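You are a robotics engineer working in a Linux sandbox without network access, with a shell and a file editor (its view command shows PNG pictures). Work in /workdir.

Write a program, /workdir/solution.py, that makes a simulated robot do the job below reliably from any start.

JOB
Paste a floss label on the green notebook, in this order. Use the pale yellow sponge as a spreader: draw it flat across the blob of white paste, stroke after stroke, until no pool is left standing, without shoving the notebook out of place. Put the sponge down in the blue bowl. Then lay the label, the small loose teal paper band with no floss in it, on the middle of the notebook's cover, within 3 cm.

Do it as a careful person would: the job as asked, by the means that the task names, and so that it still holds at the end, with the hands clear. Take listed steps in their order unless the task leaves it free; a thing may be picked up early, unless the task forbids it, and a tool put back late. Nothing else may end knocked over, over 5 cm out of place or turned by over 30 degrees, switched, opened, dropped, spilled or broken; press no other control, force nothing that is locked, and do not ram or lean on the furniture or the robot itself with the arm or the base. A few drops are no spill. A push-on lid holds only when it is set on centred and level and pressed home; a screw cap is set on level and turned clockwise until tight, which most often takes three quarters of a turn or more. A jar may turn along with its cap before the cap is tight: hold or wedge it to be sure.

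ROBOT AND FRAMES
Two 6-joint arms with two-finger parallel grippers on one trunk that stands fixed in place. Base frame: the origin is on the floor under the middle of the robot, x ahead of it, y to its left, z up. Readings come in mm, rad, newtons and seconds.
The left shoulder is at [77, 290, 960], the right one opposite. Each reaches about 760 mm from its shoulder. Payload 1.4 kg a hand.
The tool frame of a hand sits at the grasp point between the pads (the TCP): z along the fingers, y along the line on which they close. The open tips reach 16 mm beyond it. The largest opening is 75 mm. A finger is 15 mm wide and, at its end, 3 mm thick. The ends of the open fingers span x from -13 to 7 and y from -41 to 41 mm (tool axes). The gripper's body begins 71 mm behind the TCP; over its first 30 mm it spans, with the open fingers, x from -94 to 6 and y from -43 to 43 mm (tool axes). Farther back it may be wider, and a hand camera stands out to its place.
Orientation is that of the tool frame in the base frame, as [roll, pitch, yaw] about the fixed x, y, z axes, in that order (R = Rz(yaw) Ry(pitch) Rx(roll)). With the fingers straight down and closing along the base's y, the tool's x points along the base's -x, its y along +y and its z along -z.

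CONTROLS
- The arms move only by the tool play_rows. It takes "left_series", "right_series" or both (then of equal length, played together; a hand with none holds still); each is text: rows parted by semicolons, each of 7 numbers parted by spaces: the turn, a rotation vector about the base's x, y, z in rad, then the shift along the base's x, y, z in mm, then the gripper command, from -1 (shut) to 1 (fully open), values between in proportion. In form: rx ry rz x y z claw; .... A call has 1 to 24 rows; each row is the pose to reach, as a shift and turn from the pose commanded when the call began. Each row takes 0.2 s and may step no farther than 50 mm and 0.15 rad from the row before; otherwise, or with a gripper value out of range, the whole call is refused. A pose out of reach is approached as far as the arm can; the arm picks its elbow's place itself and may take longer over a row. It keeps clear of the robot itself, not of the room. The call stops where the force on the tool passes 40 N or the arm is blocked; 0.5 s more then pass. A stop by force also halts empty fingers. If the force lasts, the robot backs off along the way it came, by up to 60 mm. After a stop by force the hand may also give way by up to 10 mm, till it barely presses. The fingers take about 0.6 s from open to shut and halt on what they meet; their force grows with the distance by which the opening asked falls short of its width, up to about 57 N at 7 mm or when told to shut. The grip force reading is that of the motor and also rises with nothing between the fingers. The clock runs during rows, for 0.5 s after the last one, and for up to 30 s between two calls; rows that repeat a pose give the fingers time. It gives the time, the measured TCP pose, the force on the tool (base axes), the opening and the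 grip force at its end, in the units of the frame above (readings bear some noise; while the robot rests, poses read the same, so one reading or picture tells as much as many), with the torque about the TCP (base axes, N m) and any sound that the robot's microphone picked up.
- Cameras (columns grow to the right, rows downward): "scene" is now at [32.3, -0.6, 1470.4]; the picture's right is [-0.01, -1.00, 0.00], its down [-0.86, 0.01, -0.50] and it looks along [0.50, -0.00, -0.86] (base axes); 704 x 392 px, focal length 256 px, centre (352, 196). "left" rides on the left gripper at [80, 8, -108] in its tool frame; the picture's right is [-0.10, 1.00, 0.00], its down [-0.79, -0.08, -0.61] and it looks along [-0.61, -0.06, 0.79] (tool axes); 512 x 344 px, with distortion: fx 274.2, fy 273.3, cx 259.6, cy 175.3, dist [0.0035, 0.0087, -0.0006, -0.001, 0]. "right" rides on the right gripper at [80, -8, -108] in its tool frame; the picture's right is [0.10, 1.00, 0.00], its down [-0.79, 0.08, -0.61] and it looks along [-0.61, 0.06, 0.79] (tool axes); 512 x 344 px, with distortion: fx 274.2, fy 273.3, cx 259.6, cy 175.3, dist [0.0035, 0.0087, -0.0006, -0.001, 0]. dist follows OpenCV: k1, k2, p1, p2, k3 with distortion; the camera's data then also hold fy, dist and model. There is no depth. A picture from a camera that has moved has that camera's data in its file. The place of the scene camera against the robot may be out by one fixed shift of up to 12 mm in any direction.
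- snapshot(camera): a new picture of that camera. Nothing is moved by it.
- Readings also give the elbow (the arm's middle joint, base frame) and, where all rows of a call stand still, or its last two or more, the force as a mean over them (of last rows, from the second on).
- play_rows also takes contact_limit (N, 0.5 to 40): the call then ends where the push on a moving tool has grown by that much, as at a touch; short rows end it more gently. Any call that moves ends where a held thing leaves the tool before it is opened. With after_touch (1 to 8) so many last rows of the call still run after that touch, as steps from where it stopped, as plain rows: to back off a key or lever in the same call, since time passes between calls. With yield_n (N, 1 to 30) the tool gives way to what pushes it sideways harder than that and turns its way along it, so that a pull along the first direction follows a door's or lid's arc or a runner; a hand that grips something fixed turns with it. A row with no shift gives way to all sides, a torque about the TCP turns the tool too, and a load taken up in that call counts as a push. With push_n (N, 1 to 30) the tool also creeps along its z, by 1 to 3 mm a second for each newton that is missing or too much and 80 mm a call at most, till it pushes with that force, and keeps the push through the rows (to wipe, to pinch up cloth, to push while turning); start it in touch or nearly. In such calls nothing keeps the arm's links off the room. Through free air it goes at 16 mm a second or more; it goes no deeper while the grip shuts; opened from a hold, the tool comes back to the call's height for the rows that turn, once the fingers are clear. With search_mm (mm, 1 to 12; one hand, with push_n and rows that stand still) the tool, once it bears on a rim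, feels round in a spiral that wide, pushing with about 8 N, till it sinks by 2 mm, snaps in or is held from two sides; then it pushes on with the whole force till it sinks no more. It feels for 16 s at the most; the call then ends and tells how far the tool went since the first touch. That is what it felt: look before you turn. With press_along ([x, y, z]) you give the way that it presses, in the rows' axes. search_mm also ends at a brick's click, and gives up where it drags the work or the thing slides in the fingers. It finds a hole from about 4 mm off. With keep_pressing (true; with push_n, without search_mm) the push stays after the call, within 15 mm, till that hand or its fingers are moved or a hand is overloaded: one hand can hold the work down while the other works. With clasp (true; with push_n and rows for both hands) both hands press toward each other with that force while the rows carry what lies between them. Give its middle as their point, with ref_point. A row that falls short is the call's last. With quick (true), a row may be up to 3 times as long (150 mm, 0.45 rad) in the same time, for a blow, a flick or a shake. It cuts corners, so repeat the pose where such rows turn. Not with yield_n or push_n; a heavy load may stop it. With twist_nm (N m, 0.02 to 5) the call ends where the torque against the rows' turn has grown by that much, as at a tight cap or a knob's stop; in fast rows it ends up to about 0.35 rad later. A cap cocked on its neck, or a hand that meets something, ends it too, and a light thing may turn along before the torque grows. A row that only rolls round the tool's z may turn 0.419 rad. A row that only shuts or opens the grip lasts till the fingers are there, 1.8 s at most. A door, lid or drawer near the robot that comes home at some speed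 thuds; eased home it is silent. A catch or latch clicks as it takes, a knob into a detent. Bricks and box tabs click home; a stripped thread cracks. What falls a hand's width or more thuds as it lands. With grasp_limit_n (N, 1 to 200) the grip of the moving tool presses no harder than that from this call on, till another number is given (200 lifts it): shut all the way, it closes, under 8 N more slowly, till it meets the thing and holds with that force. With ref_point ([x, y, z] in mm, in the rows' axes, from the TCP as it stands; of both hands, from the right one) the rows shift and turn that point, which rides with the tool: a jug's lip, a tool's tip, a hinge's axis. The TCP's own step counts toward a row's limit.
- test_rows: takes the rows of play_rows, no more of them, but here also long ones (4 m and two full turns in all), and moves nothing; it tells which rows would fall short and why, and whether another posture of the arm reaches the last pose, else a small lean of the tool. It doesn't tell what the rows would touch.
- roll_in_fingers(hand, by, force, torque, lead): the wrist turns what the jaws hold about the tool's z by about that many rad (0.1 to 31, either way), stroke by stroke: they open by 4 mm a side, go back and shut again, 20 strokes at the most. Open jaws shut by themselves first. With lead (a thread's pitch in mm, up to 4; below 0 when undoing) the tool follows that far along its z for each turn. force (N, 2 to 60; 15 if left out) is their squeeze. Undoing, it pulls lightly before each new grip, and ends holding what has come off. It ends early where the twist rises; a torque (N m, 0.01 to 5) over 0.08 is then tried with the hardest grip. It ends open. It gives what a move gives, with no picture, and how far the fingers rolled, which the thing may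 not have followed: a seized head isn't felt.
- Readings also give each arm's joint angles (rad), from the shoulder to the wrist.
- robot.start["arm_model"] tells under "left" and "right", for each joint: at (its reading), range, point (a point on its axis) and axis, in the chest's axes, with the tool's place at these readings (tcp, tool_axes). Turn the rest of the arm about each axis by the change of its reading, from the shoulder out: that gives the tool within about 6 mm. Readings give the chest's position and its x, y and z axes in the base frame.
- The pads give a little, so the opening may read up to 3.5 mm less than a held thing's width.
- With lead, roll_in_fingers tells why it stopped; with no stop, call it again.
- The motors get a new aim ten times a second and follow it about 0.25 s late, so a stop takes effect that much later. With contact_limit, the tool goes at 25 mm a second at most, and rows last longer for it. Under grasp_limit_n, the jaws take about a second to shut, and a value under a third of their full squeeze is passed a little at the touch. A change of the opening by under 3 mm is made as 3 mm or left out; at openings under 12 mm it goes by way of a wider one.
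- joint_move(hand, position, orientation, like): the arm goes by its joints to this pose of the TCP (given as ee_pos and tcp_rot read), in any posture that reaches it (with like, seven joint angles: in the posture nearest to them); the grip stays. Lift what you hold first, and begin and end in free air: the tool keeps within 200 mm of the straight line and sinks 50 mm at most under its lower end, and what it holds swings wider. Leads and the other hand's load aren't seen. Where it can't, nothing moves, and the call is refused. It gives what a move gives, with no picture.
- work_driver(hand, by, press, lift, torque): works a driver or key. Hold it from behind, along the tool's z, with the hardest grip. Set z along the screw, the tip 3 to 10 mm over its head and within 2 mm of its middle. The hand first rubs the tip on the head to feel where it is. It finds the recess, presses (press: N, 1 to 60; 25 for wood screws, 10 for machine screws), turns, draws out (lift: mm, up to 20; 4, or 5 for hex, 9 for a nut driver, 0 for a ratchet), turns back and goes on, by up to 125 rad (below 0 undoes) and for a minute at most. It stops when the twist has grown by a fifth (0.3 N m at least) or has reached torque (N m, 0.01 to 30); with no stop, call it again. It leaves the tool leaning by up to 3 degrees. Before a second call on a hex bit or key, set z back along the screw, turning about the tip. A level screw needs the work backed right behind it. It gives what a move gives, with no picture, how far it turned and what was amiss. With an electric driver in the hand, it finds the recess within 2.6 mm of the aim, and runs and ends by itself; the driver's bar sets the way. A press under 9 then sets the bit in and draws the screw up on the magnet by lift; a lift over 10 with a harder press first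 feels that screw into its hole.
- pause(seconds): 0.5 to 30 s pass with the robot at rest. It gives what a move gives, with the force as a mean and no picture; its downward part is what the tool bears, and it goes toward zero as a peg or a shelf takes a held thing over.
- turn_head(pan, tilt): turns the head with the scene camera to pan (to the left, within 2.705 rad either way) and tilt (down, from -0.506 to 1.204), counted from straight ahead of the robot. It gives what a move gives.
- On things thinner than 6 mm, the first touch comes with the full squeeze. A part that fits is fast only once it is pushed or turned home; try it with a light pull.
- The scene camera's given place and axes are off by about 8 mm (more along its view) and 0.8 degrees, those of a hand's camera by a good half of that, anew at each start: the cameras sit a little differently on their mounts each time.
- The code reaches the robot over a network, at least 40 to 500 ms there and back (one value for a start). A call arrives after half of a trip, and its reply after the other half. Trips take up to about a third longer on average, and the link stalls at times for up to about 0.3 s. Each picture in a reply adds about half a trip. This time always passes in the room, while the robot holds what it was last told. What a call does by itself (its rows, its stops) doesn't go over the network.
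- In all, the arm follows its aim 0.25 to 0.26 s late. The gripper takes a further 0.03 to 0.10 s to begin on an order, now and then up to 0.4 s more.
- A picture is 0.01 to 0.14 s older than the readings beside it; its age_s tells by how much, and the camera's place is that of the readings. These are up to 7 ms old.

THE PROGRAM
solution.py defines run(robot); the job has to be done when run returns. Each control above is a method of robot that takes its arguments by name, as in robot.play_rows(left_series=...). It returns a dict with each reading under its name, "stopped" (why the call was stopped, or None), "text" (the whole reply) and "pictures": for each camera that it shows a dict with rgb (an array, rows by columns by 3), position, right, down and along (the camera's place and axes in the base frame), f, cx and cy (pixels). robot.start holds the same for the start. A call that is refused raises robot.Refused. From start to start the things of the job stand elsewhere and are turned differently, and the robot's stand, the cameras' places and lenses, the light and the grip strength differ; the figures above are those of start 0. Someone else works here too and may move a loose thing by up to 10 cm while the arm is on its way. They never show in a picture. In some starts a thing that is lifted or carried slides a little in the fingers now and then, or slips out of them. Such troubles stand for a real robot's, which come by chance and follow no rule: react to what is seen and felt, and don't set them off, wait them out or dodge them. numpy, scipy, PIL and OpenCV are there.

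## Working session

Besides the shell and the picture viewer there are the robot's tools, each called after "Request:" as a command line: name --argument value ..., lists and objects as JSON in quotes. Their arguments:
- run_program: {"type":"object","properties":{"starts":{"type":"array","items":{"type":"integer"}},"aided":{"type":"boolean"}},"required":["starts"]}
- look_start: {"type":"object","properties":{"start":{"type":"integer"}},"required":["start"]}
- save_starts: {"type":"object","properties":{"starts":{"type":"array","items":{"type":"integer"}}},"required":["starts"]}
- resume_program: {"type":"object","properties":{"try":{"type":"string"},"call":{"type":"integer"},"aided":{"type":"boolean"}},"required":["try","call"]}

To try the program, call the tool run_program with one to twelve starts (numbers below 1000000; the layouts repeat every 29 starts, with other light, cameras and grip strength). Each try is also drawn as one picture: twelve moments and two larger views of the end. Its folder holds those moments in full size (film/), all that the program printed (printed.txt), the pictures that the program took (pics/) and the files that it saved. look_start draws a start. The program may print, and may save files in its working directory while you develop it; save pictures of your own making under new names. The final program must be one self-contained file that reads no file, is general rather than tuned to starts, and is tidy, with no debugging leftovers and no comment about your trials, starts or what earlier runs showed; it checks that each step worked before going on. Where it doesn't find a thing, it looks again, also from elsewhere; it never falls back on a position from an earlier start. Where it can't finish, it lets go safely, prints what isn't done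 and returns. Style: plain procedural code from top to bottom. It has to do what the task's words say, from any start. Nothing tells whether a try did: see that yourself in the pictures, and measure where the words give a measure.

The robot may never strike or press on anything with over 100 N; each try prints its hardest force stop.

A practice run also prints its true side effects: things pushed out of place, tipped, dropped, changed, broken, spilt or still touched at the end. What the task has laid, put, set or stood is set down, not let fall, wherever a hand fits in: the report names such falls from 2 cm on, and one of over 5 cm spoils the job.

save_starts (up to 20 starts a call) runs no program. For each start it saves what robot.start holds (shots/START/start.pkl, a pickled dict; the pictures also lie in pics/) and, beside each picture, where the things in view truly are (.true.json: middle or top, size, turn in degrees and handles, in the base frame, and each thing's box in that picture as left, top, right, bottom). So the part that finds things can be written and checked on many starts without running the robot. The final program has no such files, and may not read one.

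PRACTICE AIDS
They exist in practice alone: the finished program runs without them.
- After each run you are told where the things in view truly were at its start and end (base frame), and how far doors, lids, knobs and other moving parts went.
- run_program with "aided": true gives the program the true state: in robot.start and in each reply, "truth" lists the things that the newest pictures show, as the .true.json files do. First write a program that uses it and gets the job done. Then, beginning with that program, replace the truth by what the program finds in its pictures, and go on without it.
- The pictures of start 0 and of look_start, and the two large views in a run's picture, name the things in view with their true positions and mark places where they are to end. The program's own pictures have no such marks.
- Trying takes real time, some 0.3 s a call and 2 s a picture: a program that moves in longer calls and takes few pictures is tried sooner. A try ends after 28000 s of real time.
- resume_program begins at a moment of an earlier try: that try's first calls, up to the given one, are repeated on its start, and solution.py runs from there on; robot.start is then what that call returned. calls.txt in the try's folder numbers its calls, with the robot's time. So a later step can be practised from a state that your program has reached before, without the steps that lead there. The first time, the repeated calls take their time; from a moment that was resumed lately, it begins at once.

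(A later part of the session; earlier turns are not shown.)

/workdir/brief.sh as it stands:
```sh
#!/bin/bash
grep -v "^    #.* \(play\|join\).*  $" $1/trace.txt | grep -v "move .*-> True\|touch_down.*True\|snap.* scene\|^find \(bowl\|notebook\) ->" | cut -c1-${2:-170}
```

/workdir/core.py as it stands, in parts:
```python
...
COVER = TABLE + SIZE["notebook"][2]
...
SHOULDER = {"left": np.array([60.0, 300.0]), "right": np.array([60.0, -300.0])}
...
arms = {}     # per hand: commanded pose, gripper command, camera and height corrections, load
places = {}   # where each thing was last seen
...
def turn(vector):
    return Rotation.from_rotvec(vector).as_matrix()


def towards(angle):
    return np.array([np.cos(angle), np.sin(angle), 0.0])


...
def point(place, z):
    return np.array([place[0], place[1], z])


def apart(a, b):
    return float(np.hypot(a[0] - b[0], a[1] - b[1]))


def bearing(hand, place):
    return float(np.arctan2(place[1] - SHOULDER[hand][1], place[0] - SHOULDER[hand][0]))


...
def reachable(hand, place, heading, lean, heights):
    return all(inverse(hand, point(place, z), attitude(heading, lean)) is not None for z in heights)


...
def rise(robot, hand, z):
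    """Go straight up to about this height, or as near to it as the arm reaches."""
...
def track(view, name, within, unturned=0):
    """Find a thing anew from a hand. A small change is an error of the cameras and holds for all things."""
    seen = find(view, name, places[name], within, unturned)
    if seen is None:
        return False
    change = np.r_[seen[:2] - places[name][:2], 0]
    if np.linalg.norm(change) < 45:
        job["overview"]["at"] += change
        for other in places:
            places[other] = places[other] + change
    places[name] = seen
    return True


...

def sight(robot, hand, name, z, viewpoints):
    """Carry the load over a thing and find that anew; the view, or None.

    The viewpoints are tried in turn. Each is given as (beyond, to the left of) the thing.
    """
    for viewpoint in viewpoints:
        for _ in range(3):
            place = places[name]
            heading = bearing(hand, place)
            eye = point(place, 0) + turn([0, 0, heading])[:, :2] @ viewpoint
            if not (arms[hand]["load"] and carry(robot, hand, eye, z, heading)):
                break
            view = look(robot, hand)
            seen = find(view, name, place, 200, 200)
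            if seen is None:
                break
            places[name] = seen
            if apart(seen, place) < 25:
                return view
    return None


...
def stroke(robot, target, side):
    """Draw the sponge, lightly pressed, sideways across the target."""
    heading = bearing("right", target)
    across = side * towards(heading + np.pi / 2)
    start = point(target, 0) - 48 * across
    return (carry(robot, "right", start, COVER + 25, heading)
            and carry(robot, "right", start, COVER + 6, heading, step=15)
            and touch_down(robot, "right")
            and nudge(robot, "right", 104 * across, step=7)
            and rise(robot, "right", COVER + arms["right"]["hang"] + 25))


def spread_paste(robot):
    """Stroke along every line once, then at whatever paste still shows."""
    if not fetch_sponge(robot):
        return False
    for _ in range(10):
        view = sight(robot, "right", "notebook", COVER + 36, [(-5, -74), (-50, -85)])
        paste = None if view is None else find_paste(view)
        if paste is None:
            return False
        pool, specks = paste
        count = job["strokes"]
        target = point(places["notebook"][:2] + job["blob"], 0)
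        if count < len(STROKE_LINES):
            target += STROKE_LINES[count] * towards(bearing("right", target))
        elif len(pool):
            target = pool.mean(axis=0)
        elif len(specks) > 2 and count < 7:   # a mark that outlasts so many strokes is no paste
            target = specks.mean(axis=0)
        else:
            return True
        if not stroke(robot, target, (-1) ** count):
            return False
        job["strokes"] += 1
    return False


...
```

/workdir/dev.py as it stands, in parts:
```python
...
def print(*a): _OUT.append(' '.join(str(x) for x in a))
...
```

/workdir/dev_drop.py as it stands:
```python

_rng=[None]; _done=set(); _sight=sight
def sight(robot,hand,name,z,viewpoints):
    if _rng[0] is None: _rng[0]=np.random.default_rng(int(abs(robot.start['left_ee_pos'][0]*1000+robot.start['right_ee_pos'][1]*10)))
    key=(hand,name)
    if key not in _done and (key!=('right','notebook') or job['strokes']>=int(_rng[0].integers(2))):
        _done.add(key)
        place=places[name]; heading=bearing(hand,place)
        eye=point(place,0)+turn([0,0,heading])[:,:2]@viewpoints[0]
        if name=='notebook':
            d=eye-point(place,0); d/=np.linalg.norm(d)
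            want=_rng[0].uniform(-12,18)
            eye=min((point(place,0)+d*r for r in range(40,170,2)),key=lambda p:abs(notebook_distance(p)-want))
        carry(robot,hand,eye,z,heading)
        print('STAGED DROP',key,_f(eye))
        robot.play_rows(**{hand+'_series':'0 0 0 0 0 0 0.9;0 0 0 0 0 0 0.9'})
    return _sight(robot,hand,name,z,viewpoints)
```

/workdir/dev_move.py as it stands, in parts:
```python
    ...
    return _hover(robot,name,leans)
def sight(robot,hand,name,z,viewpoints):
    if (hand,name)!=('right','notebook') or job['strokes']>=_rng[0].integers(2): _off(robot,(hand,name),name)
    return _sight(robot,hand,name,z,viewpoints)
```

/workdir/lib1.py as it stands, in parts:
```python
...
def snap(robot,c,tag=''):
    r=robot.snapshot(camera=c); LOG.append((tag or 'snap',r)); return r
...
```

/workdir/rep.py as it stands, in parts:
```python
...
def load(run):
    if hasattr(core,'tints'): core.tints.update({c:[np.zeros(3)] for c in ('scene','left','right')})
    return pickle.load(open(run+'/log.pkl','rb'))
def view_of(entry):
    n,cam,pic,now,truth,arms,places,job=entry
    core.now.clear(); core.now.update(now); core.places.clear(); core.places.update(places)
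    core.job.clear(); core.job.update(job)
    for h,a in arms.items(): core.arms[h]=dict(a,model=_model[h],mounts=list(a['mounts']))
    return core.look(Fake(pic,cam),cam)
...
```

```bash
cd /workdir && ./brief.sh runs/021_start75 170 | sed -n 25,85p; echo ======; ./brief.sh runs/021_start67 170 | tail -50 | head -28; echo =====; grep -n "STAGED MOVE ('right', 'bowl')" -A36 runs/021_start72/trace.txt | cut -c1-170
```

```text
  #49 snap6 right
find sponge [423 -145 0.40] 50 50 -> [411 -150 0.41]  err [-9 5.04] z774
feel_beside sponge 0.41 0.61 72 -> [411 -150 0.41] 
take sponge [0.61 0.72 0.82] -> True  lift 8.7 mounts ([-2.46 -2.12 4.04], [-1.79 -1.31 4.10])
fetch_sponge -> True 
  #55 snap7 right
find notebook [529 40 1.57] 200 200 -> [546 59 1.56]  err [5.72 9] z766
sight right notebook 809.00 ((-5, -74), (-50, -85)) -> <> 
find_paste 1547 0 [-0.18 15] 22.19
stroke [546 73 0.00] 1 -> True 
STAGED MOVE ('right', 'notebook') [-47 -52 0.15]
  #65 snap8 right
find notebook [499 6.64 1.71] 200 200 -> [543 53 1.55]  err [3.28 2.51] z766
  #67 snap9 right
find notebook [543 53 1.55] 200 200 -> [552 63 1.46]  err [12 13] z766
sight right notebook 809.00 ((-5, -74), (-50, -85)) -> <> 
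find_paste 0 85 [-0.18 15] 22.19
stroke [542 70 0.00] -1 -> True 
  #76 snap10 right
find notebook [552 63 1.46] 200 200 -> [567 70 1.31]  err [27 20] z766
sight right notebook 809.00 ((-5, -74), (-50, -85)) -> <> 
find_paste 0 0 [-0.18 15] 22.19
      move right [600 49 830] [R] -> False  err [-12 -53 12]
stroke [575 90 0.00] 1 -> False 
spread_paste -> False 
set_down right [412 -150 792] 760.00 0.41 -> True 
let_go right -> None 
find sponge -> [415 -159 0.47]  err [-6.33 -1.56] z774
find label -> [390 209 0.12]  err [-4.61 -2.05] z763
survey notebook bowl sponge -> True 
  #95 snap12 right
find sponge [415 -159 0.47] 170 0 -> [422 -147 0.40]  err [1.35 10] z774
approach sponge -> True 
choose_grasp sponge [0.70 0.80 0.91] -> (0.40, 0.70, 72) 
  #99 snap13 right
find sponge [422 -147 0.40] 130 35 -> [412 -147 0.47]  err [-9 10] z774
choose_grasp sponge [0.70 0.80 0.91] -> (0.43, 0.70, 72) 
  #102 snap14 right
find sponge [412 -147 0.43] 130 35 -> [420 -147 0.39]  err [-1.26 10] z774
hover sponge [0.70 0.80 0.91] -> (0.43, 0.70, 72) 
  #110 snap15 right
find sponge [420 -147 0.39] 50 50 -> [411 -153 0.40]  err [-10 3.98] z774
feel_beside sponge 0.43 0.70 72 -> [411 -153 0.40] 
take sponge [0.70 0.80 0.91] -> True  lift 9.5 mounts ([-3.02 -1.20 4.51], [-3.12 -1.22 3.85])
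fetch_sponge -> True 
  #116 snap16 right
find notebook [538 59 1.57] 200 200 -> [558 67 1.38]  err [18 17] z766
sight right notebook 809.00 ((-5, -74), (-50, -85)) -> <> 
find_paste 0 0 [-0.18 15] 22.19
stroke [566 88 0.00] 1 -> True 
  #125 snap17 right
find notebook [558 67 1.38] 200 200 -> [569 71 1.27]  err [29 21] z766
sight right notebook 809.00 ((-5, -74), (-50, -85)) -> <> 
find_paste 0 0 [-0.18 15] 22.19
spread_paste -> True 
fetch_sponge -> True 
STAGED MOVE ('right', 'bowl') [48 71 -0.39]
  #128 snap18 right
find bowl [556 -251 -0.13] 200 200 -> [513 -327 0.20]  err [2.34 5.37] z788
  #130 snap19 right
find bowl [513 -327 0.20] 200 200 -> [512 -333 0.34]  err [0.63 -1.12] z788
======
find bowl [420 -391 1.52] 200 200 -> [423 -388 1.64]  err [-4.81 0.10] z788
sight right bowl 844.00 ((-25, 0), (50, 0), (-70, 70)) -> <> 
set_down right [423 -388 1.64] 768.00 -0.24 -> True 
find sponge -> [443 -406 2.89]  err [8 -16] z779
find label -> [490 313 0.50]  err [25 -2.08] z763
survey bowl sponge -> True 
stow_sponge -> True 
find sponge -> [443 -406 -0.23]  err [8 -16] z779
find label -> [490 313 0.50]  err [25 -2.13] z763
survey notebook label -> True 
  #118 snap16 left
find label [490 313 0.50] 170 0 -> [478 315 0.50]  err [13 0.31] z763
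approach label -> True 
STAGED MOVE ('thing', 'label') [30 -72 -0.19]
choose_grasp label [0.26 0.44 0.61 0.79] -> (-1.26, 0.26, 46) 
  #121 snap17 left
find label [508 243 0.31] 130 35 -> None 
hover label [0.26 0.44 0.61 0.79] -> None 
take label [0.26 0.44 0.61 0.79] -> False  lift 0.0 mounts ([-5.57 -4.56 2.21], [-4.04 -4.64 1.88])
lay_label -> False 
let_go left -> None 
find sponge -> [443 -406 -0.25]  err [8 -16] z779
find label -> [490 313 0.46] 
survey notebook label -> True 
  #130 snap19 left
find label [490 313 0.46] 170 0 -> [478 316 0.49]  err [13 0.76] z763
approach label -> True 
choose_grasp label [0.26 0.44 0.61 0.79] -> (-1.08, 0.26, 46) 
=====
134:STAGED MOVE ('right', 'bowl') [-52 63 -0.09]
135-    #74 play t92 [414.1, -334.1, 860.5] F[3.0, 0.3, -0.2] gap 32.4/4.0  
136-      move right [415 -331 859] [R] -> True  err [-0.50 -3.60 1.60]
137-  #75 snap10 right
138-find bowl [444 -333 1.08] 200 200 -> [483 -385 1.28]  err [-27 8] z788
139-    #76 play t94 [450.2, -379.8, 857.2] F[-4.4, 1.6, -0.2] gap 32.4/4.0  
140-      move right [453 -379 859] [R] -> True  err [-3.00 -0.40 -1.70]
141-  #77 snap11 right
142-find bowl [483 -385 1.28] 200 200 -> [493 -393 1.25]  err [-17 0.23] z788
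143-sight right bowl 844.00 ((-25, 0), (50, 0), (-70, 70)) -> <> 
144-    #78 play t96 [486.1, -391.7, 836.0] F[-2.9, 1.4, 0.8] gap 32.4/3.9  
145-      move right [488 -392 837] [R] -> True  err [-2.10 0.00 -0.90]
146-    #79 play t97 [486.3, -390.8, 787.6] F[1.4, 0.6, 2.1] gap 32.4/3.7  
147-      move right [488 -392 790] [R] -> True  err [-1.90 0.90 -2.30]
148-    #80 play t98 [487.3, -390.9, 785.3] F[0.5, 0.1, 2.1] gap 32.4/4.0  
149-    #81 play t99 [487.8, -391.0, 782.7] F[-0.7, 0.3, 2.4] gap 32.4/4.1  
150-    #82 play t100 [488.9, -391.2, 780.6] F[0.2, 0.1, 3.0] gap 32.4/4.1  
151-    #83 play t101 [489.8, -391.5, 778.9] F[-1.0, -0.1, 2.5] gap 32.5/4.0  
152-    #84 play t102 [491.0, -391.7, 777.8] F[-0.8, 0.4, 4.2] gap 32.5/3.9  
153-    #85 play t104 [492.3, -391.9, 776.5] F[-0.7, -0.4, 3.3] gap 32.5/4.5  
154-    #86 play t105 [494.0, -392.3, 775.1] F[-0.5, 0.5, 4.2] gap 32.5/4.5  
155-    #87 play t106 [495.6, -392.8, 773.4] F[-1.9, 1.6, 5.0] gap 32.6/4.8  
156-    #88 play t107 [496.9, -392.9, 772.2] F[-2.2, 0.6, 5.6] gap 32.6/4.9  
157-    #89 play t108 [498.5, -393.4, 771.7] F[0.0, 0.8, 6.7] gap 32.6/4.8  
158-touch_down right -> True 
159-    #90 play t109 [501.3, -394.5, 774.0] F[0.9, 0.4, -0.1] gap 32.5/4.6  
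160-    #91 play t110 [500.0, -393.8, 773.2] F[0.5, 0.6, -1.1] gap 61.5/0.0  
161-    #92 play t112 [499.7, -393.3, 809.4] F[-0.4, 0.8, -2.1] gap 61.5/0.1  
162-      move right [500 -394 808] [R] -> True  err [-0.30 0.50 1.20]
163-set_down right [493 -393 1.25] 768.00 -0.21 -> True 
164-    #93 play t113 [500.0, -392.0, 901.9] F[2.9, -0.7, -2.4] gap 61.5/0.0  
165-      move right [500 -393 900] [R] -> True  err [0.30 1.30 1.90]
166-    #94 join t115 [132.6, -557.8, 955.5] F[0.9, 2.0, -3.0] gap 61.5/0.0  
167-  #95 snap12 scene
168-find notebook -> [532 4.32 1.56]  err [-8 4.32] z766
169-find bowl -> [491 -392 1.68] 
170-find sponge -> [490 -399 2.81]  err [-16 0.27] z779
```

```bash
cd /workdir && python rep.py runs/021_start75 7 9 10 17
```

```text
(no output)
```

View /tmp/a.png

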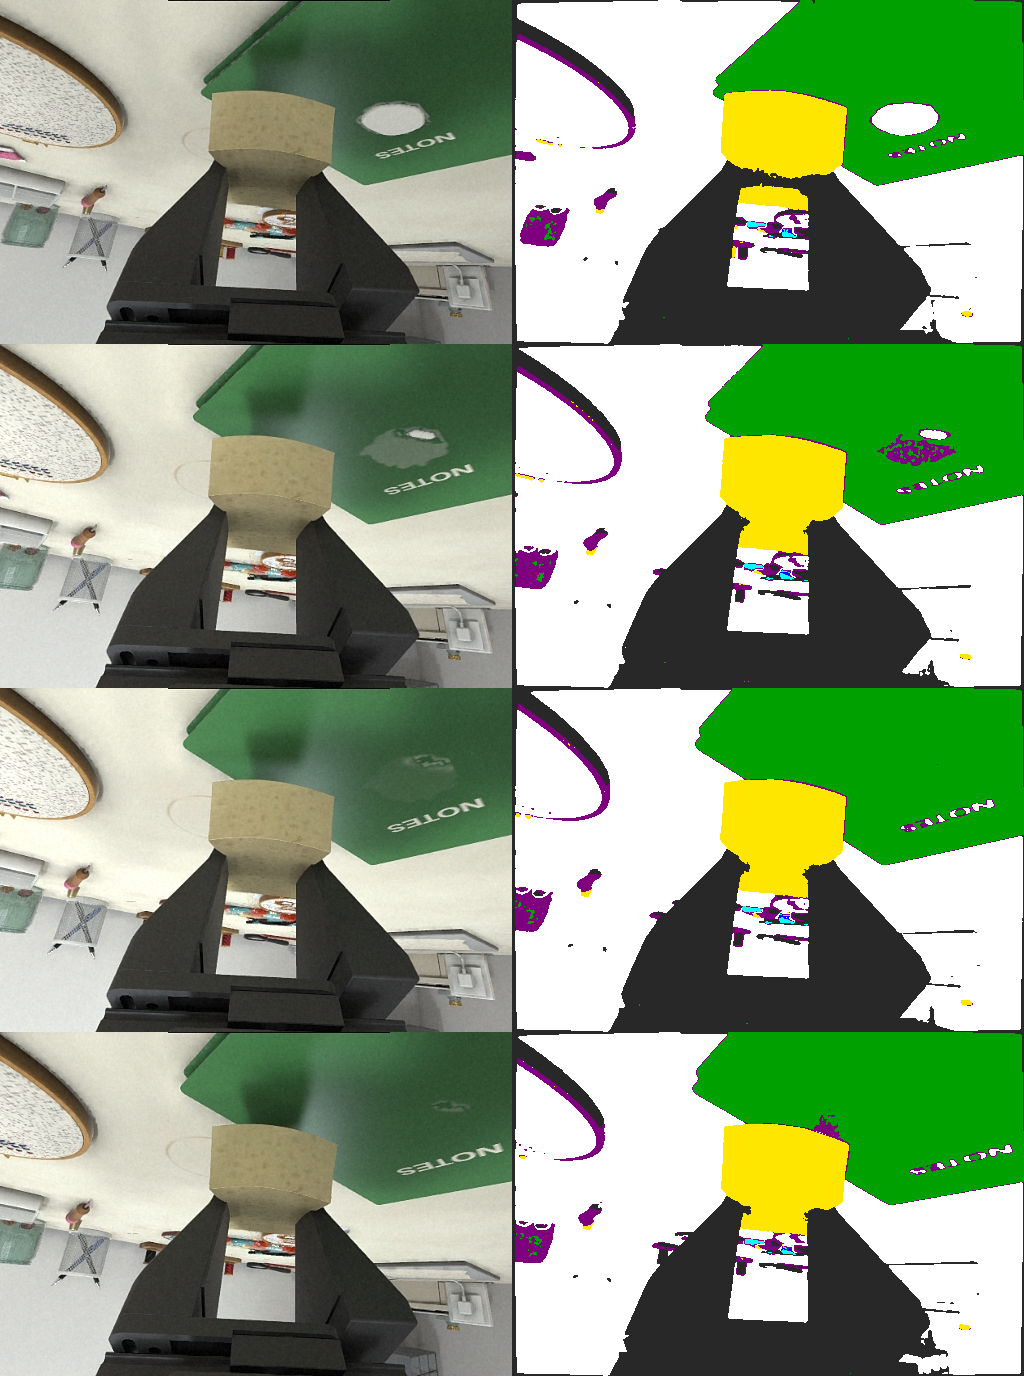

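```bash
cd /workdir && for r in runs/01[279]* runs/013* runs/021*; do echo -n "${r:5} "; grep -A1 "snap[0-9]* right" $r/trace.txt 2>/dev/null | grep "find notebook" | sed -E 's/.*-> \[[-0-9.]+ [-0-9.]+ ([-0-9.]+)\] +err \[(.*)\].*/(\2 y\1)/' | tr '\n' ' ' | cut -c1-150; echo -n " L: ";  grep -A1 "snap[0-9]* left" $r/trace.txt 2>/dev/null | grep "find notebook" | sed -E 's/.*-> \[[-0-9.]+ [-0-9.]+ ([-0-9.]+)\] +err \[(.*)\].*/(\2 y\1)/' | tr '\n' ' '; echo; done | paste - - | cut -c1-230 | tail -45
```

```text
012_start3 (-7 8 y1.44) (-6.04 7 y1.44) (-6.42 9 y1.44) (-5.41 8 y1.44) 	 L: (-7 -12 y1.54) 
012_start4 (3.26 2.89 y1.58) (6.00 2.05 y1.58) (5.39 3.83 y1.58) (5.53 3.17 y1.58) 	 L: (-5.37 2.20 y1.58) 
012_start5 (-4.14 15 y1.39) (-2.36 16 y1.39) (-2.53 15 y1.39) (-2.69 15 y1.39) 	 L: (-4.14 -7 y1.41) 
012_start6 (1.15 15 y1.55) (2.59 17 y1.56) (2.40 18 y1.56) (2.80 17 y1.56) 	 L: (-3.96 10 y1.58) (-4.41 10 y1.58) 
012_start7 (-5.77 27 y1.50) (-4.86 26 y1.51) (-4.87 26 y1.51) (-4.91 26 y1.51) 	 L: (3.67 -9 y1.55) 
012_start8 (4.77 3.64 y1.62) (6.92 2.83 y1.62) (6.08 4.10 y1.62) (6.71 4.28 y1.62) 	 L: (-11 0.15 y1.69) 
012_start9 (1.34 10 y1.53) (3.42 11 y1.54) (3.41 11 y1.54) (3.35 12 y1.54) 	 L: (2.25 -15 y1.58) 
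017_start12 (6.18 12 y1.56) (11 13 y1.53) (8 12 y1.54) (3.32 8 y1.62) 	 L: (6.36 -2.56 y1.62) 
017_start16 (-1.34 -4.26 y1.57) (0.80 -5.95 y1.56) (0.00 -6.96 y1.58) (-0.93 -5.73 y1.56) 	 L: (4.38 -10 y1.58) 
017_start29 (5.25 1.37 y1.55) (8 0.06 y1.55) (5.98 -0.98 y1.55) (8 -1.12 y1.55) 	 L: (1.34 -4.02 y1.52) 
017_start30 (0.26 0.57 y-0.20) (2.60 -0.91 y-0.18) (6.44 0.80 y-0.23) (5.82 1.38 y-0.22) 	 L: (-10 -2.22 y-0.17) 
017_start31 (8 12 y1.46) (10 13 y1.46) (9 13 y1.46) (11 10 y1.46) 	 L: (7 -10 y1.59) 
017_start32 (0.29 3.19 y1.40) (7 4.05 y1.35) (0.91 3.13 y1.44) (-2.04 0.46 y1.45) 	 L: (-6.01 -4.46 y1.58) 
017_start33 (2.11 -3.77 y1.58) (4.68 -4.29 y1.57) (2.99 -5.89 y1.58) (3.82 -5.82 y1.58) 	 L: (-12 4.99 y1.59) 
017_start34 (-0.69 14 y1.37) (7.00 16 y1.31) (2.91 19 y1.37) (9 17 y1.30) 	 L: (-3.45 -9 y1.42) 
017_start35 (9 13 y1.50) (10 17 y1.51) (8 14 y1.51) (11 11 y1.50) 	 L: (-10 10 y1.60) 
017_start36 (7 22 y1.41) (11 23 y1.38) (12 25 y1.36) (13 32 y1.38) 	 L: (5.24 -6.55 y1.57) 
017_start37 (0.80 -2.75 y1.62) (3.13 -3.28 y1.61) (2.42 -4.62 y1.61) (3.32 -3.90 y1.61) 	 L: (-15 4.96 y1.62) 
017_start38 (0.91 -0.89 y1.55) (3.07 -1.96 y1.55) (3.23 -2.08 y1.55) (2.51 -1.90 y1.55) 	 L: (2.68 -13 y1.57) 
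019_start39 (-0.99 -5.52 y1.62) (0.38 -5.78 y1.62) (2.88 -6.72 y1.61) (1.89 -5.75 y1.61) 	 L: (-4.96 1.51 y1.56) 
019_start40 (-0.56 -10 y1.61) (0.34 -10 y1.60) (2.48 -11 y1.59) (1.73 -11 y1.59) 	 L: (6.95 -9 y1.60) 
019_start42 (5.02 2.30 y1.51) (14 5.98 y1.44) (4.87 6.85 y1.54) (13 5.48 y1.45) 	 L: (-11 8 y1.61) 
019_start43 (-7 -17 y1.70) (-12 -16 y1.64) (-9 -18 y1.69) (-14 -15 y1.59) 	 L: (-11 8 y1.55) 
019_start44 (1.44 8 y1.63) (6.10 6.13 y1.60) (4.33 3.85 y1.60) (4.73 3.94 y1.60) 	 L: (-7 1.42 y1.55) 
019_start46  L: 	019_start47 (-2.47 -9 y1.72) (0.67 -11 y1.69) (-0.04 -11 y1.69) (-0.65 -11 y1.69) 
 L: (-0.96 1.24 y1.63) 	019_start48 (1.44 2.66 y1.52) (4.63 0.54 y1.51) (3.36 1.17 y1.51) (3.62 0.04 y1.52) 
 L: (-6.66 7 y1.59) 	013_start11 (5.14 -6.60 y1.56) (5.67 -8 y1.56) (7 -8 y1.56) (6.24 -8 y1.56) (5.19 -6.89 y1.56) (6.85 -8 y1.56) (5.42 -7 y1.56) (6.12 -8 y1.56) 
 L: (5.26 -7 y1.61) 	013_start12 (-3.31 9 y1.64) (2.90 11 y1.62) (-23 -21 y0.05) (31 -21 y0.07) (-4.25 -29 y0.17) (28 -9 y3.16) (-1.73 20 y1.57) (19 5.15 y1.12) 
 L: 	013_start13 (0.98 0.51 y1.56) (2.90 -0.93 y1.57) (4.14 -1.61 y1.56) (2.43 -0.87 y1.56) 
 L: (-11 3.20 y1.59) (-11 4.20 y1.59) 	013_start14 (-7 -17 y1.69) (-10 -17 y1.68) (-9 -18 y1.68) (-10 -17 y1.67) 
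 L: (-12 6.89 y1.56) 	013_start15 (5.80 6.51 y1.62) (7.00 5.93 y1.61) (8 5.30 y1.62) (8 5.69 y1.61) 
 L: (-7 -0.17 y1.56) 	013_start16 (-0.49 -4.38 y1.56) (1.92 -6.07 y1.55) (2.51 -6.89 y1.55) (1.03 -6.10 y1.56) 
 L: 	013_start17 (1.88 13 y1.57) (14 16 y1.47) (21 21 y1.40) (25 26 y1.35) 
 L: (4.32 -12 y1.56) 	013_start18 (-1.86 -11 y1.72) (-1.40 -11 y1.71) (0.31 -12 y1.72) (-1.54 -11 y1.72) (-2.83 -10 y1.72) (-1.85 -11 y1.72) (-1.82 -10 y1.72) 
 L: (-2.89 1.28 y1.63) 	013_start19 (0.46 2.18 y1.53) (2.55 1.18 y1.53) (4.22 1.42 y1.52) (3.72 1.02 y1.52) 
 L: (-6.12 5.30 y1.59) 	013_start6 (0.77 6.27 y1.58) (2.98 4.86 y1.59) (4.09 3.67 y1.58) (3.47 5.00 y1.59) 
 L: (-11 9 y1.59) 	021_start67 (9 6.65 y1.44) (-0.18 -3.96 y1.56) (2.51 -0.96 y1.54) (2.85 0.13 y1.53) (2.67 -0.73 y1.55) 
 L: (14 -21 y1.62) (1.07 -15 y1.58) 	021_start70 (4.52 21 y1.56) (9 15 y1.54) (11 19 y1.53) (9 15 y1.53) (7 12 y1.57) 
 L: (2.03 -9 y1.60) (4.92 -0.96 y1.61) 	021_start71 (-1.37 5.49 y1.54) (6.72 2.61 y1.49) (3.12 3.37 y1.54) (4.68 3.20 y1.51) (5.19 0.82 y1.51) 
 L: (-11 14 y1.71) (-12 9 y1.60) 	021_start72 (-6.17 -25 y1.69) (-16 -24 y1.63) (-12 -24 y1.68) (-10 -25 y1.67) (-13 -24 y1.65) 
 L: (-23 7 y1.54) (-13 7 y1.54) 	021_start73 (4.73 9 y1.58) (10 -3.13 y1.65) (5.81 5.34 y1.58) (7 6.63 y1.57) (7 6.33 y1.58) 
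 L: (-1.04 5.53 y1.55) (-8 1.00 y1.56) 	021_start74 (-2.64 -8 y1.52) (1.88 -6.64 y1.55) (2.28 -6.71 y1.57) (2.23 -7 y1.58) (2.84 -7 y1.57) 
 L: (7 -8 y1.57) (4.76 -10 y1.59) 	021_start75 (5.72 9 y1.56) (3.28 2.51 y1.55) (12 13 y1.46) (27 20 y1.31) (18 17 y1.38) (29 21 y1.27) 
 L: (6.50 -15 y1.55) (5.77 -10 y1.56) 	021_start76 (-13 -22 y1.68) (-4.04 -11 y1.70) (0.14 -12 y1.71) (-0.88 -13 y1.70) (-1.53 -11 y1.70) 
 L: (-14 4.80 y1.63) (-6.09 5.47 y1.64) 	
```

```bash
cd /workdir && python - <<'E'
s=open('core.py').read()
s=s.replace('''def sight(robot, hand, name, z, viewpoints):
    """Carry the load over a thing and find that anew; the view, or None.

    The viewpoints are tried in turn. Each is given as (beyond, to the left of) the thing.
    """''','''def sight(robot, hand, name, z, viewpoints, steady=0):
    """Carry the load over a thing and find that anew; the view, or None.

    The viewpoints are tried in turn. Each is given as (beyond, to the left of) the thing. A change
    of place below `steady` is put down to the slanting view and left out.
    """''')
s=s.replace('''            places[name] = seen
            if apart(seen, place) < 25:
                return view''','''            if apart(seen, place) >= steady:
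                places[name] = seen
            if apart(seen, place) < 25:
                return view''')
s=s.replace('''    for _ in range(10):
        view = sight(robot, "right", "notebook", COVER + 36, [(-5, -74), (-50, -85)])''','''    for again in range(10):
        view = sight(robot, "right", "notebook", COVER + 36, [(-5, -74), (-50, -85)], 20 if again else 0)''')
s=s.replace('''    heading = bearing("right", target)
    across = side * towards(heading + np.pi / 2)
    start = point(target, 0) - 48 * across
''','''    heading, arm = bearing("right", target), arms["right"]
    across = side * towards(heading + np.pi / 2)
    for short in range(0, 30, 5):   # at the end of the arm's reach, the sponge's far half does the work
        start = point(target, 0) - 48 * across - short * towards(heading)
        if reachable("right", start, heading, arm["lean"], COVER + arm["hang"] + np.array([0, 25])):
            break
''')
s=s.replace('''rise(robot, "right", COVER + arms["right"]["hang"] + 25))''','''rise(robot, "right", COVER + arm["hang"] + 25))''')
open('core.py','w').write(s)
for f in ('dev_move.py','dev_drop.py'):
    d=open(f).read().replace('def sight(robot,hand,name,z,viewpoints):','def sight(robot,hand,name,z,viewpoints,steady=0):').replace('_sight(robot,hand,name,z,viewpoints)','_sight(robot,hand,name,z,viewpoints,steady)')
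    open(f,'w').write(d)
E
cat > /tmp/t6.py <<'E'
import sys; sys.path.insert(0,'/workdir')
import rep, core, numpy as np
L=rep.load('runs/021_start75'); rep.view_of(L[0])
for hand,h in (('right',0.66),('left',-0.55)):
  for lean in (12,25,35,40,45,50):
    out=[]
    for z in (20,45,75):
        r=max(r for r in range(400,760,5) if core.reachable(hand,core.point(core.SHOULDER[hand],0)+r*core.towards(h),h,np.radians(lean),[773+z]))
        out.append(r)
    print(hand,lean,out)
E
python /tmp/t6.py
```

```text
right 12 [530, 530, 520]
right 25 [590, 585, 580]
right 35 [630, 625, 620]
right 40 [650, 645, 640]
right 45 [670, 665, 660]
right 50 [685, 685, 680]
left 12 [530, 530, 520]
left 25 [590, 585, 575]
left 35 [630, 625, 620]
left 40 [650, 645, 640]
left 45 [670, 665, 660]
left 50 [685, 685, 680]
```

```bash
cd /workdir && cat core.py dev.py > solution.py && cp core.py core_v7.py
```

```text
(no output)
```

Request:
run_program --starts '[77,104,99,100,101,102,103,105,106,96,94,92]'

```text
start 77: the program ran to its end; ended at 127 s after 112 calls; force stops 0; side effects: none; picture: runs/022_start77/film.png
truly, at the start (base frame, mm): dabbing sponge middle [408.0, -193.0, 774.0]; water bowl top [473.0, -337.0, 765.0], turned -4.0 degrees; empty skein band middle [554.0, 237.0, 763.0], turned -4.0 degrees; pattern notebook middle [490.0, 0.0, 766.0], turned 0.0 degrees; water bowl middle [473.0, -337.0, 788.0], turned -4.0 degrees; practice hoop middle [690.0, -198.0, 765.0], turned -70.0 degrees
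truly, at the end (base frame, mm): dabbing sponge middle [476.0, -342.0, 779.0]; water bowl top [473.0, -337.0, 765.0], turned -4.0 degrees; empty skein band middle [486.0, -1.0, 776.0], turned 34.0 degrees; pattern notebook middle [490.0, 0.0, 766.0], turned 0.0 degrees; water bowl middle [473.0, -337.0, 788.0], turned -4.0 degrees
truly, parts that move: winder chuck turns from 0 (shut) to 360 (open) degrees: 0 at the start, 0 to 0 on the way, 0 at the end; winder crank turns from 0 (shut) to 360 (open) degrees: 0 at the start, 0 to 0 on the way, 0 at the end; practice hoop screw turns from -360 (shut) to 0 (open) degrees: 0 at the start, 0 to 0 on the way, 0 at the end; hoop thumb screw turns from -360 (shut) to 360 (open) degrees: -0 at the start, -0 to -0 on the way, -0 at the end
Done: the paste is spread, the sponge is in the bowl and the label is  strokes 3

start 104: the program ran to its end; ended at 211 s after 139 calls; force stops 0; side effects: none; picture: runs/022_start104/film.png
truly, at the start (base frame, mm): dabbing sponge middle [423.0, -129.0, 774.0]; empty skein band middle [395.0, 211.0, 763.0], turned -19.0 degrees; pattern notebook middle [540.0, 50.0, 766.0], turned 0.0 degrees; water bowl middle [511.0, -332.0, 788.0], turned 74.0 degrees
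truly, at the end (base frame, mm): dabbing sponge middle [518.0, -332.0, 779.0]; water bowl top [511.0, -332.0, 765.0], turned 74.0 degrees; empty skein band middle [549.0, 46.0, 776.0], turned 46.0 degrees; pattern notebook middle [540.0, 51.0, 766.0], turned 0.0 degrees
truly, parts that move: winder chuck turns from 0 (shut) to 360 (open) degrees: 0 at the start, 0 to 0 on the way, 0 at the end; winder crank turns from 0 (shut) to 360 (open) degrees: 0 at the start, 0 to 0 on the way, 0 at the end
free_spot [418 -117 2.62] 0.70 -> [428 -117]  | Done: the paste is spread, the sponge is in the bowl and the label is  strokes 3

start 99: the program ran to its end; ended at 168 s after 138 calls; force stops 0; side effects: none; picture: runs/022_start99/film.png
truly, at the start (base frame, mm): dabbing sponge middle [371.0, -125.0, 774.0]; water bowl top [430.0, -363.0, 765.0], turned 97.0 degrees; empty skein band middle [491.0, 397.0, 763.0], turned -82.0 degrees; pattern notebook middle [440.0, 50.0, 766.0], turned 0.0 degrees; water bowl middle [430.0, -363.0, 788.0], turned 97.0 degrees; practice hoop middle [640.0, -148.0, 765.0], turned -70.0 degrees; floss cone middle [615.0, -320.0, 824.0], turned -90.0 degrees
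truly, at the end (base frame, mm): dabbing sponge middle [437.0, -366.0, 779.0]; water bowl top [430.0, -365.0, 765.0], turned 98.0 degrees; empty skein band middle [448.0, 47.0, 776.0], turned -143.0 degrees; pattern notebook middle [440.0, 50.0, 766.0], turned 0.0 degrees; water bowl middle [430.0, -365.0, 788.0], turned 98.0 degrees
truly, parts that move: winder chuck turns from 0 (shut) to 360 (open) degrees: 0 at the start, 0 to 0 on the way, 0 at the end; winder crank turns from 0 (shut) to 360 (open) degrees: 0 at the start, 0 to 0 on the way, 0 at the end; hoop thumb screw turns from -360 (shut) to 360 (open) degrees: -0 at the start, -0 to -0 on the way, -0 at the end
free_spot [366 -107 2.21] 0.61 -> [366 -117]  | Done: the paste is spread, the sponge is in the bowl and the label is  strokes 3

start 100: the program ran to its end; ended at 162 s after 158 calls; force stops 0; side effects: none; picture: runs/022_start100/film.png
truly, at the start (base frame, mm): dabbing sponge middle [329.0, -161.0, 774.0]; water bowl top [390.0, -331.0, 765.0], turned -50.0 degrees; empty skein band middle [466.0, 430.0, 763.0], turned -168.0 degrees; pattern notebook middle [440.0, 50.0, 766.0], turned 0.0 degrees; water bowl middle [390.0, -331.0, 788.0], turned -50.0 degrees; practice hoop middle [640.0, -148.0, 765.0], turned -70.0 degrees; floss cone middle [615.0, -320.0, 824.0], turned -90.0 degrees
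truly, at the end (base frame, mm): dabbing sponge middle [397.0, -331.0, 779.0]; water bowl top [390.0, -331.0, 765.0], turned -50.0 degrees; empty skein band middle [427.0, 47.0, 776.0], turned -145.0 degrees; pattern notebook middle [439.0, 49.0, 766.0], turned 0.0 degrees; water bowl middle [390.0, -331.0, 788.0], turned -50.0 degrees
truly, parts that move: winder chuck turns from 0 (shut) to 360 (open) degrees: 0 at the start, 0 to 0 on the way, 0 at the end; winder crank turns from 0 (shut) to 360 (open) degrees: 0 at the start, 0 to 0 on the way, 0 at the end; hoop thumb screw turns from -360 (shut) to 360 (open) degrees: -0 at the start, -0 to -0 on the way, -0 at the end
free_spot [326 -159 2.35] 0.61 -> [356 -159]  | Done: the paste is spread, the sponge is in the bowl and the label is  strokes 3

start 101: the program ran to its end; ended at 143 s after 121 calls; force stops 0; side effects: none; picture: runs/022_start101/film.png
truly, at the start (base frame, mm): dabbing sponge middle [520.0, -177.0, 774.0]; water bowl top [510.0, -393.0, 765.0], turned -49.0 degrees; empty skein band middle [583.0, 138.0, 763.0], turned -160.0 degrees; pattern notebook middle [540.0, 0.0, 766.0], turned 0.0 degrees; water bowl middle [510.0, -393.0, 788.0], turned -49.0 degrees
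truly, at the end (base frame, mm): dabbing sponge middle [516.0, -397.0, 779.0]; water bowl top [510.0, -393.0, 765.0], turned -48.0 degrees; empty skein band middle [537.0, -7.0, 776.0], turned -141.0 degrees; pattern notebook middle [540.0, 0.0, 766.0], turned 0.0 degrees
truly, parts that move: winder chuck turns from 0 (shut) to 360 (open) degrees: 0 at the start, 0 to 0 on the way, 0 at the end; winder crank turns from 0 (shut) to 360 (open) degrees: 0 at the start, 0 to 0 on the way, 0 at the end; hoop thumb screw turns from -360 (shut) to 360 (open) degrees: -0 at the start, -0 to -0 on the way, -0 at the end
Done: the paste is spread, the sponge is in the bowl and the label is  strokes 3

start 102: the program ran to its end; ended at 163 s after 109 calls; force stops 0; side effects: none; picture: runs/022_start102/film.png
truly, at the start (base frame, mm): dabbing sponge middle [417.0, -79.0, 774.0]; water bowl top [408.0, -316.0, 765.0], turned -116.0 degrees; empty skein band middle [336.0, 266.0, 763.0], turned -44.0 degrees; pattern notebook middle [440.0, 100.0, 766.0], turned 0.0 degrees; water bowl middle [408.0, -316.0, 788.0], turned -116.0 degrees; floss cone middle [615.0, -270.0, 824.0], turned -90.0 degrees; practice hoop middle [640.0, -98.0, 765.0], turned -70.0 degrees; linen cloth middle [686.0, 334.0, 764.0], its own corners [[638.0, 310.0, 788.0], [648.0, 239.0, 762.0], [757.0, 255.0, 761.0], [741.0, 433.0, 760.0]], 95% lying open; tiger embroidery hoop middle [714.0, 301.0, 767.0], turned -90.0 degrees; winder chuck middle [615.0, -380.0, 806.0], turned to 0.0 degrees (shut 0.0, open 360.0)
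truly, at the end (base frame, mm): dabbing sponge middle [415.0, -317.0, 779.0]; water bowl top [408.0, -316.0, 765.0], turned -116.0 degrees; empty skein band middle [444.0, 94.0, 776.0], turned -135.0 degrees; pattern notebook middle [440.0, 100.0, 766.0], turned 0.0 degrees; water bowl middle [408.0, -316.0, 788.0], turned -116.0 degrees
truly, parts that move: winder chuck turns from 0 (shut) to 360 (open) degrees: 0 at the start, 0 to 0 on the way, 0 at the end; winder crank turns from 0 (shut) to 360 (open) degrees: 0 at the start, 0 to 0 on the way, 0 at the end; hoop thumb screw turns from -360 (shut) to 360 (open) degrees: -0 at the start, -0 to -0 on the way, -0 at the end
Done: the paste is spread, the sponge is in the bowl and the label is  strokes 3

start 103: the program ran to its end; ended at 149 s after 104 calls; force stops 0; side effects: none; picture: runs/022_start103/film.png
truly, at the start (base frame, mm): dabbing sponge middle [474.0, -236.0, 774.0]; water bowl top [569.0, -396.0, 765.0], turned 138.0 degrees; empty skein band middle [416.0, 324.0, 763.0], turned 95.0 degrees; pattern notebook middle [540.0, 50.0, 766.0], turned 0.0 degrees; water bowl middle [569.0, -396.0, 788.0], turned 138.0 degrees
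truly, at the end (base frame, mm): dabbing sponge middle [570.0, -398.0, 779.0]; water bowl top [569.0, -396.0, 765.0], turned 138.0 degrees; empty skein band middle [551.0, 47.0, 776.0], turned 42.0 degrees; pattern notebook middle [540.0, 50.0, 766.0], turned 0.0 degrees
truly, parts that move: winder chuck turns from 0 (shut) to 360 (open) degrees: 0 at the start, 0 to 0 on the way, 0 at the end; winder crank turns from 0 (shut) to 360 (open) degrees: 0 at the start, 0 to 0 on the way, 0 at the end; hoop thumb screw turns from -360 (shut) to 360 (open) degrees: -0 at the start, -0 to -0 on the way, -0 at the end
Done: the paste is spread, the sponge is in the bowl and the label is  strokes 3

start 105: the program ran to its end; ended at 148 s after 113 calls; force stops 0; side effects: none; picture: runs/022_start105/film.png
truly, at the start (base frame, mm): dabbing sponge middle [366.0, -111.0, 774.0]; water bowl top [500.0, -356.0, 765.0], turned 83.0 degrees; empty skein band middle [440.0, 343.0, 763.0], turned 133.0 degrees; pattern notebook middle [490.0, 50.0, 766.0], turned 0.0 degrees; water bowl middle [500.0, -356.0, 788.0], turned 83.0 degrees; practice hoop middle [690.0, -148.0, 765.0], turned -70.0 degrees; floss cone middle [665.0, -320.0, 824.0], turned -90.0 degrees
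truly, at the end (base frame, mm): dabbing sponge middle [505.0, -360.0, 779.0]; water bowl top [500.0, -356.0, 765.0], turned 83.0 degrees; empty skein band middle [488.0, 50.0, 776.0], turned 38.0 degrees; pattern notebook middle [490.0, 50.0, 766.0], turned 0.0 degrees
truly, parts that move: winder chuck turns from 0 (shut) to 360 (open) degrees: 0 at the start, 0 to 0 on the way, 0 at the end; practice hoop screw turns from -360 (shut) to 0 (open) degrees: 0 at the start, 0 to 0 on the way, 0 at the end; winder crank turns from 0 (shut) to 360 (open) degrees: 0 at the start, 0 to 0 on the way, 0 at the end; hoop thumb screw turns from -360 (shut) to 360 (open) degrees: -0 at the start, -0 to -0 on the way, -0 at the end
Done: the paste is spread, the sponge is in the bowl and the label is  strokes 3

start 106: the program ran to its end; ended at 149 s after 113 calls; force stops 0; side effects: none; picture: runs/022_start106/film.png
truly, at the start (base frame, mm): dabbing sponge middle [408.0, -193.0, 774.0]; water bowl top [473.0, -337.0, 765.0], turned -4.0 degrees; empty skein band middle [554.0, 237.0, 763.0], turned -4.0 degrees; pattern notebook middle [490.0, 0.0, 766.0], turned 0.0 degrees; water bowl middle [473.0, -337.0, 788.0], turned -4.0 degrees
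truly, at the end (base frame, mm): dabbing sponge middle [480.0, -338.0, 779.0]; water bowl top [473.0, -337.0, 765.0], turned -4.0 degrees; empty skein band middle [491.0, -2.0, 776.0], turned 33.0 degrees; pattern notebook middle [490.0, 0.0, 766.0], turned 0.0 degrees; water bowl middle [473.0, -337.0, 788.0], turned -4.0 degrees
truly, parts that move: winder chuck turns from 0 (shut) to 360 (open) degrees: 0 at the start, 0 to 0 on the way, 0 at the end; practice hoop screw turns from -360 (shut) to 0 (open) degrees: 0 at the start, 0 to 0 on the way, 0 at the end; winder crank turns from 0 (shut) to 360 (open) degrees: 0 at the start, 0 to 0 on the way, 0 at the end; hoop thumb screw turns from -360 (shut) to 360 (open) degrees: -0 at the start, -0 to -0 on the way, -0 at the end
Done: the paste is spread, the sponge is in the bowl and the label is  strokes 3

start 96: the program ran to its end; ended at 170 s after 149 calls; force stops 0; side effects: none; picture: runs/022_start96/film.png
truly, at the start (base frame, mm): dabbing sponge middle [367.0, -119.0, 774.0]; water bowl top [428.0, -388.0, 765.0], turned 7.0 degrees; empty skein band middle [465.0, 315.0, 763.0], turned 10.0 degrees; pattern notebook middle [490.0, 50.0, 766.0], turned 0.0 degrees; water bowl middle [428.0, -388.0, 788.0], turned 7.0 degrees; floss cone middle [665.0, -320.0, 824.0], turned -90.0 degrees; practice hoop middle [690.0, -148.0, 765.0], turned -70.0 degrees; winder chuck middle [665.0, -430.0, 806.0], turned to 0.0 degrees (shut 0.0, open 360.0)
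truly, at the end (base frame, mm): dabbing sponge middle [435.0, -391.0, 779.0]; water bowl top [428.0, -388.0, 765.0], turned 7.0 degrees; empty skein band middle [497.0, 45.0, 776.0], turned 40.0 degrees; pattern notebook middle [490.0, 50.0, 766.0], turned 0.0 degrees; water bowl middle [428.0, -388.0, 788.0], turned 7.0 degrees
truly, parts that move: winder chuck turns from 0 (shut) to 360 (open) degrees: 0 at the start, 0 to 0 on the way, 0 at the end; winder crank turns from 0 (shut) to 360 (open) degrees: 0 at the start, 0 to 0 on the way, 0 at the end; hoop thumb screw turns from -360 (shut) to 360 (open) degrees: -0 at the start, -0 to -0 on the way, -0 at the end
free_spot [365 -115 2.37] 0.61 -> [375 -125]  | Done: the paste is spread, the sponge is in the bowl and the label is  strokes 3

start 94: the program ran to its end; ended at 152 s after 138 calls; force stops 0; side effects: none; picture: runs/022_start94/film.png
truly, at the start (base frame, mm): dabbing sponge middle [414.0, -132.0, 774.0]; water bowl top [467.0, -386.0, 765.0], turned 32.0 degrees; empty skein band middle [406.0, 193.0, 763.0], turned 41.0 degrees; pattern notebook middle [440.0, 50.0, 766.0], turned 0.0 degrees; water bowl middle [467.0, -386.0, 788.0], turned 32.0 degrees; winder crank middle [584.0, -530.0, 823.0], turned to 0.0 degrees (shut 0.0, open 360.0); winder chuck middle [615.0, -430.0, 806.0], turned to 0.0 degrees (shut 0.0, open 360.0); floss cone middle [615.0, -320.0, 824.0], turned -90.0 degrees
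truly, at the end (base frame, mm): dabbing sponge middle [470.0, -383.0, 779.0]; water bowl top [467.0, -386.0, 765.0], turned 32.0 degrees; empty skein band middle [449.0, 48.0, 776.0], turned 38.0 degrees; pattern notebook middle [440.0, 50.0, 766.0], turned 0.0 degrees; water bowl middle [467.0, -386.0, 788.0], turned 32.0 degrees
truly, parts that move: winder crank turns from 0 (shut) to 360 (open) degrees: 0 at the start, 0 to 0 on the way, 0 at the end; winder chuck turns from 0 (shut) to 360 (open) degrees: 0 at the start, 0 to 0 on the way, 0 at the end; hoop thumb screw turns from -360 (shut) to 360 (open) degrees: -0 at the start, -0 to -0 on the way, -0 at the end
free_spot [409 -130 1.48] 0.61 -> [409 -130]  | Done: the paste is spread, the sponge is in the bowl and the label is  strokes 3

start 92: the program ran to its end; ended at 156 s after 116 calls; force stops 0; side effects: none; picture: runs/022_start92/film.png
truly, at the start (base frame, mm): dabbing sponge middle [380.0, -185.0, 774.0]; water bowl top [446.0, -373.0, 765.0], turned -50.0 degrees; empty skein band middle [381.0, 227.0, 763.0], turned 103.0 degrees; pattern notebook middle [471.0, 3.0, 766.0], turned 172.0 degrees; water bowl middle [446.0, -373.0, 788.0], turned -50.0 degrees
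truly, at the end (base frame, mm): dabbing sponge middle [453.0, -374.0, 779.0]; water bowl top [446.0, -373.0, 765.0], turned -50.0 degrees; empty skein band middle [474.0, -1.0, 776.0], turned 33.0 degrees; pattern notebook middle [471.0, 3.0, 766.0], turned 172.0 degrees; water bowl middle [446.0, -373.0, 788.0], turned -50.0 degrees
truly, parts that move: winder chuck turns from 0 (shut) to 360 (open) degrees: 0 at the start, 0 to 0 on the way, 0 at the end; winder crank turns from 0 (shut) to 360 (open) degrees: 0 at the start, 0 to 0 on the way, 0 at the end; hoop thumb screw turns from -360 (shut) to 360 (open) degrees: -0 at the start, -0 to -0 on the way, -0 at the end
Done: the paste is spread, the sponge is in the bowl and the label is  strokes 3
```

```bash
cd /workdir && cat > cover.py <<'E'
import sys,re,numpy as np,cv2,rep,core
from PIL import Image
tiles=[]
for run in sys.argv[1:]:
    L=rep.load(run); idx=[];cur=None;st=[]
    for l in open(run+'/trace.txt'):
        m=re.search(r'snap(\d+)',l)
        if m: cur=int(m.group(1))
        if l.startswith('find_paste'): idx.append(cur); st.append('/'.join(l.split()[1:3]))
    print(run[5:],st)
    ims=[np.array(L[i][2]['rgb'],np.uint8)[30:190,310:500] for i in (idx[0],idx[1],idx[-1])]
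    t=np.ascontiguousarray(np.hstack(ims)); cv2.putText(t,run.split('start')[1],(3,14),0,.5,(255,255,0),1); tiles.append(np.pad(t,((0,4),(0,10),(0,0))))
if len(tiles)%2: tiles.append(tiles[0]*0)
Image.fromarray(np.vstack([np.hstack(tiles[i:i+2]) for i in range(0,len(tiles),2)])).save('/tmp/a.png')
E
python cover.py runs/022*
```

```text
022_start100 ['1314/6', '0/28', '0/0', '0/0']
022_start101 ['1008/0', '0/0', '0/0', '0/0']
022_start102 ['1191/4', '0/12', '0/0', '0/0']
022_start103 ['1211/1', '0/21', '0/0', '0/0']
022_start104 ['1635/2', '0/40', '0/195', '0/0']
022_start105 ['1248/0', '0/10', '0/0', '0/0']
022_start106 ['1307/1', '0/21', '0/0', '0/0']
022_start77 ['1472/0', '0/24', '0/0', '0/0']
022_start92 ['1457/3', '0/0', '0/0', '0/0']
022_start94 ['1451/4', '0/61', '0/36', '0/0']
022_start96 ['1323/4', '0/26', '0/0', '0/0']
022_start99 ['1180/5', '0/12', '0/0', '0/0']
```

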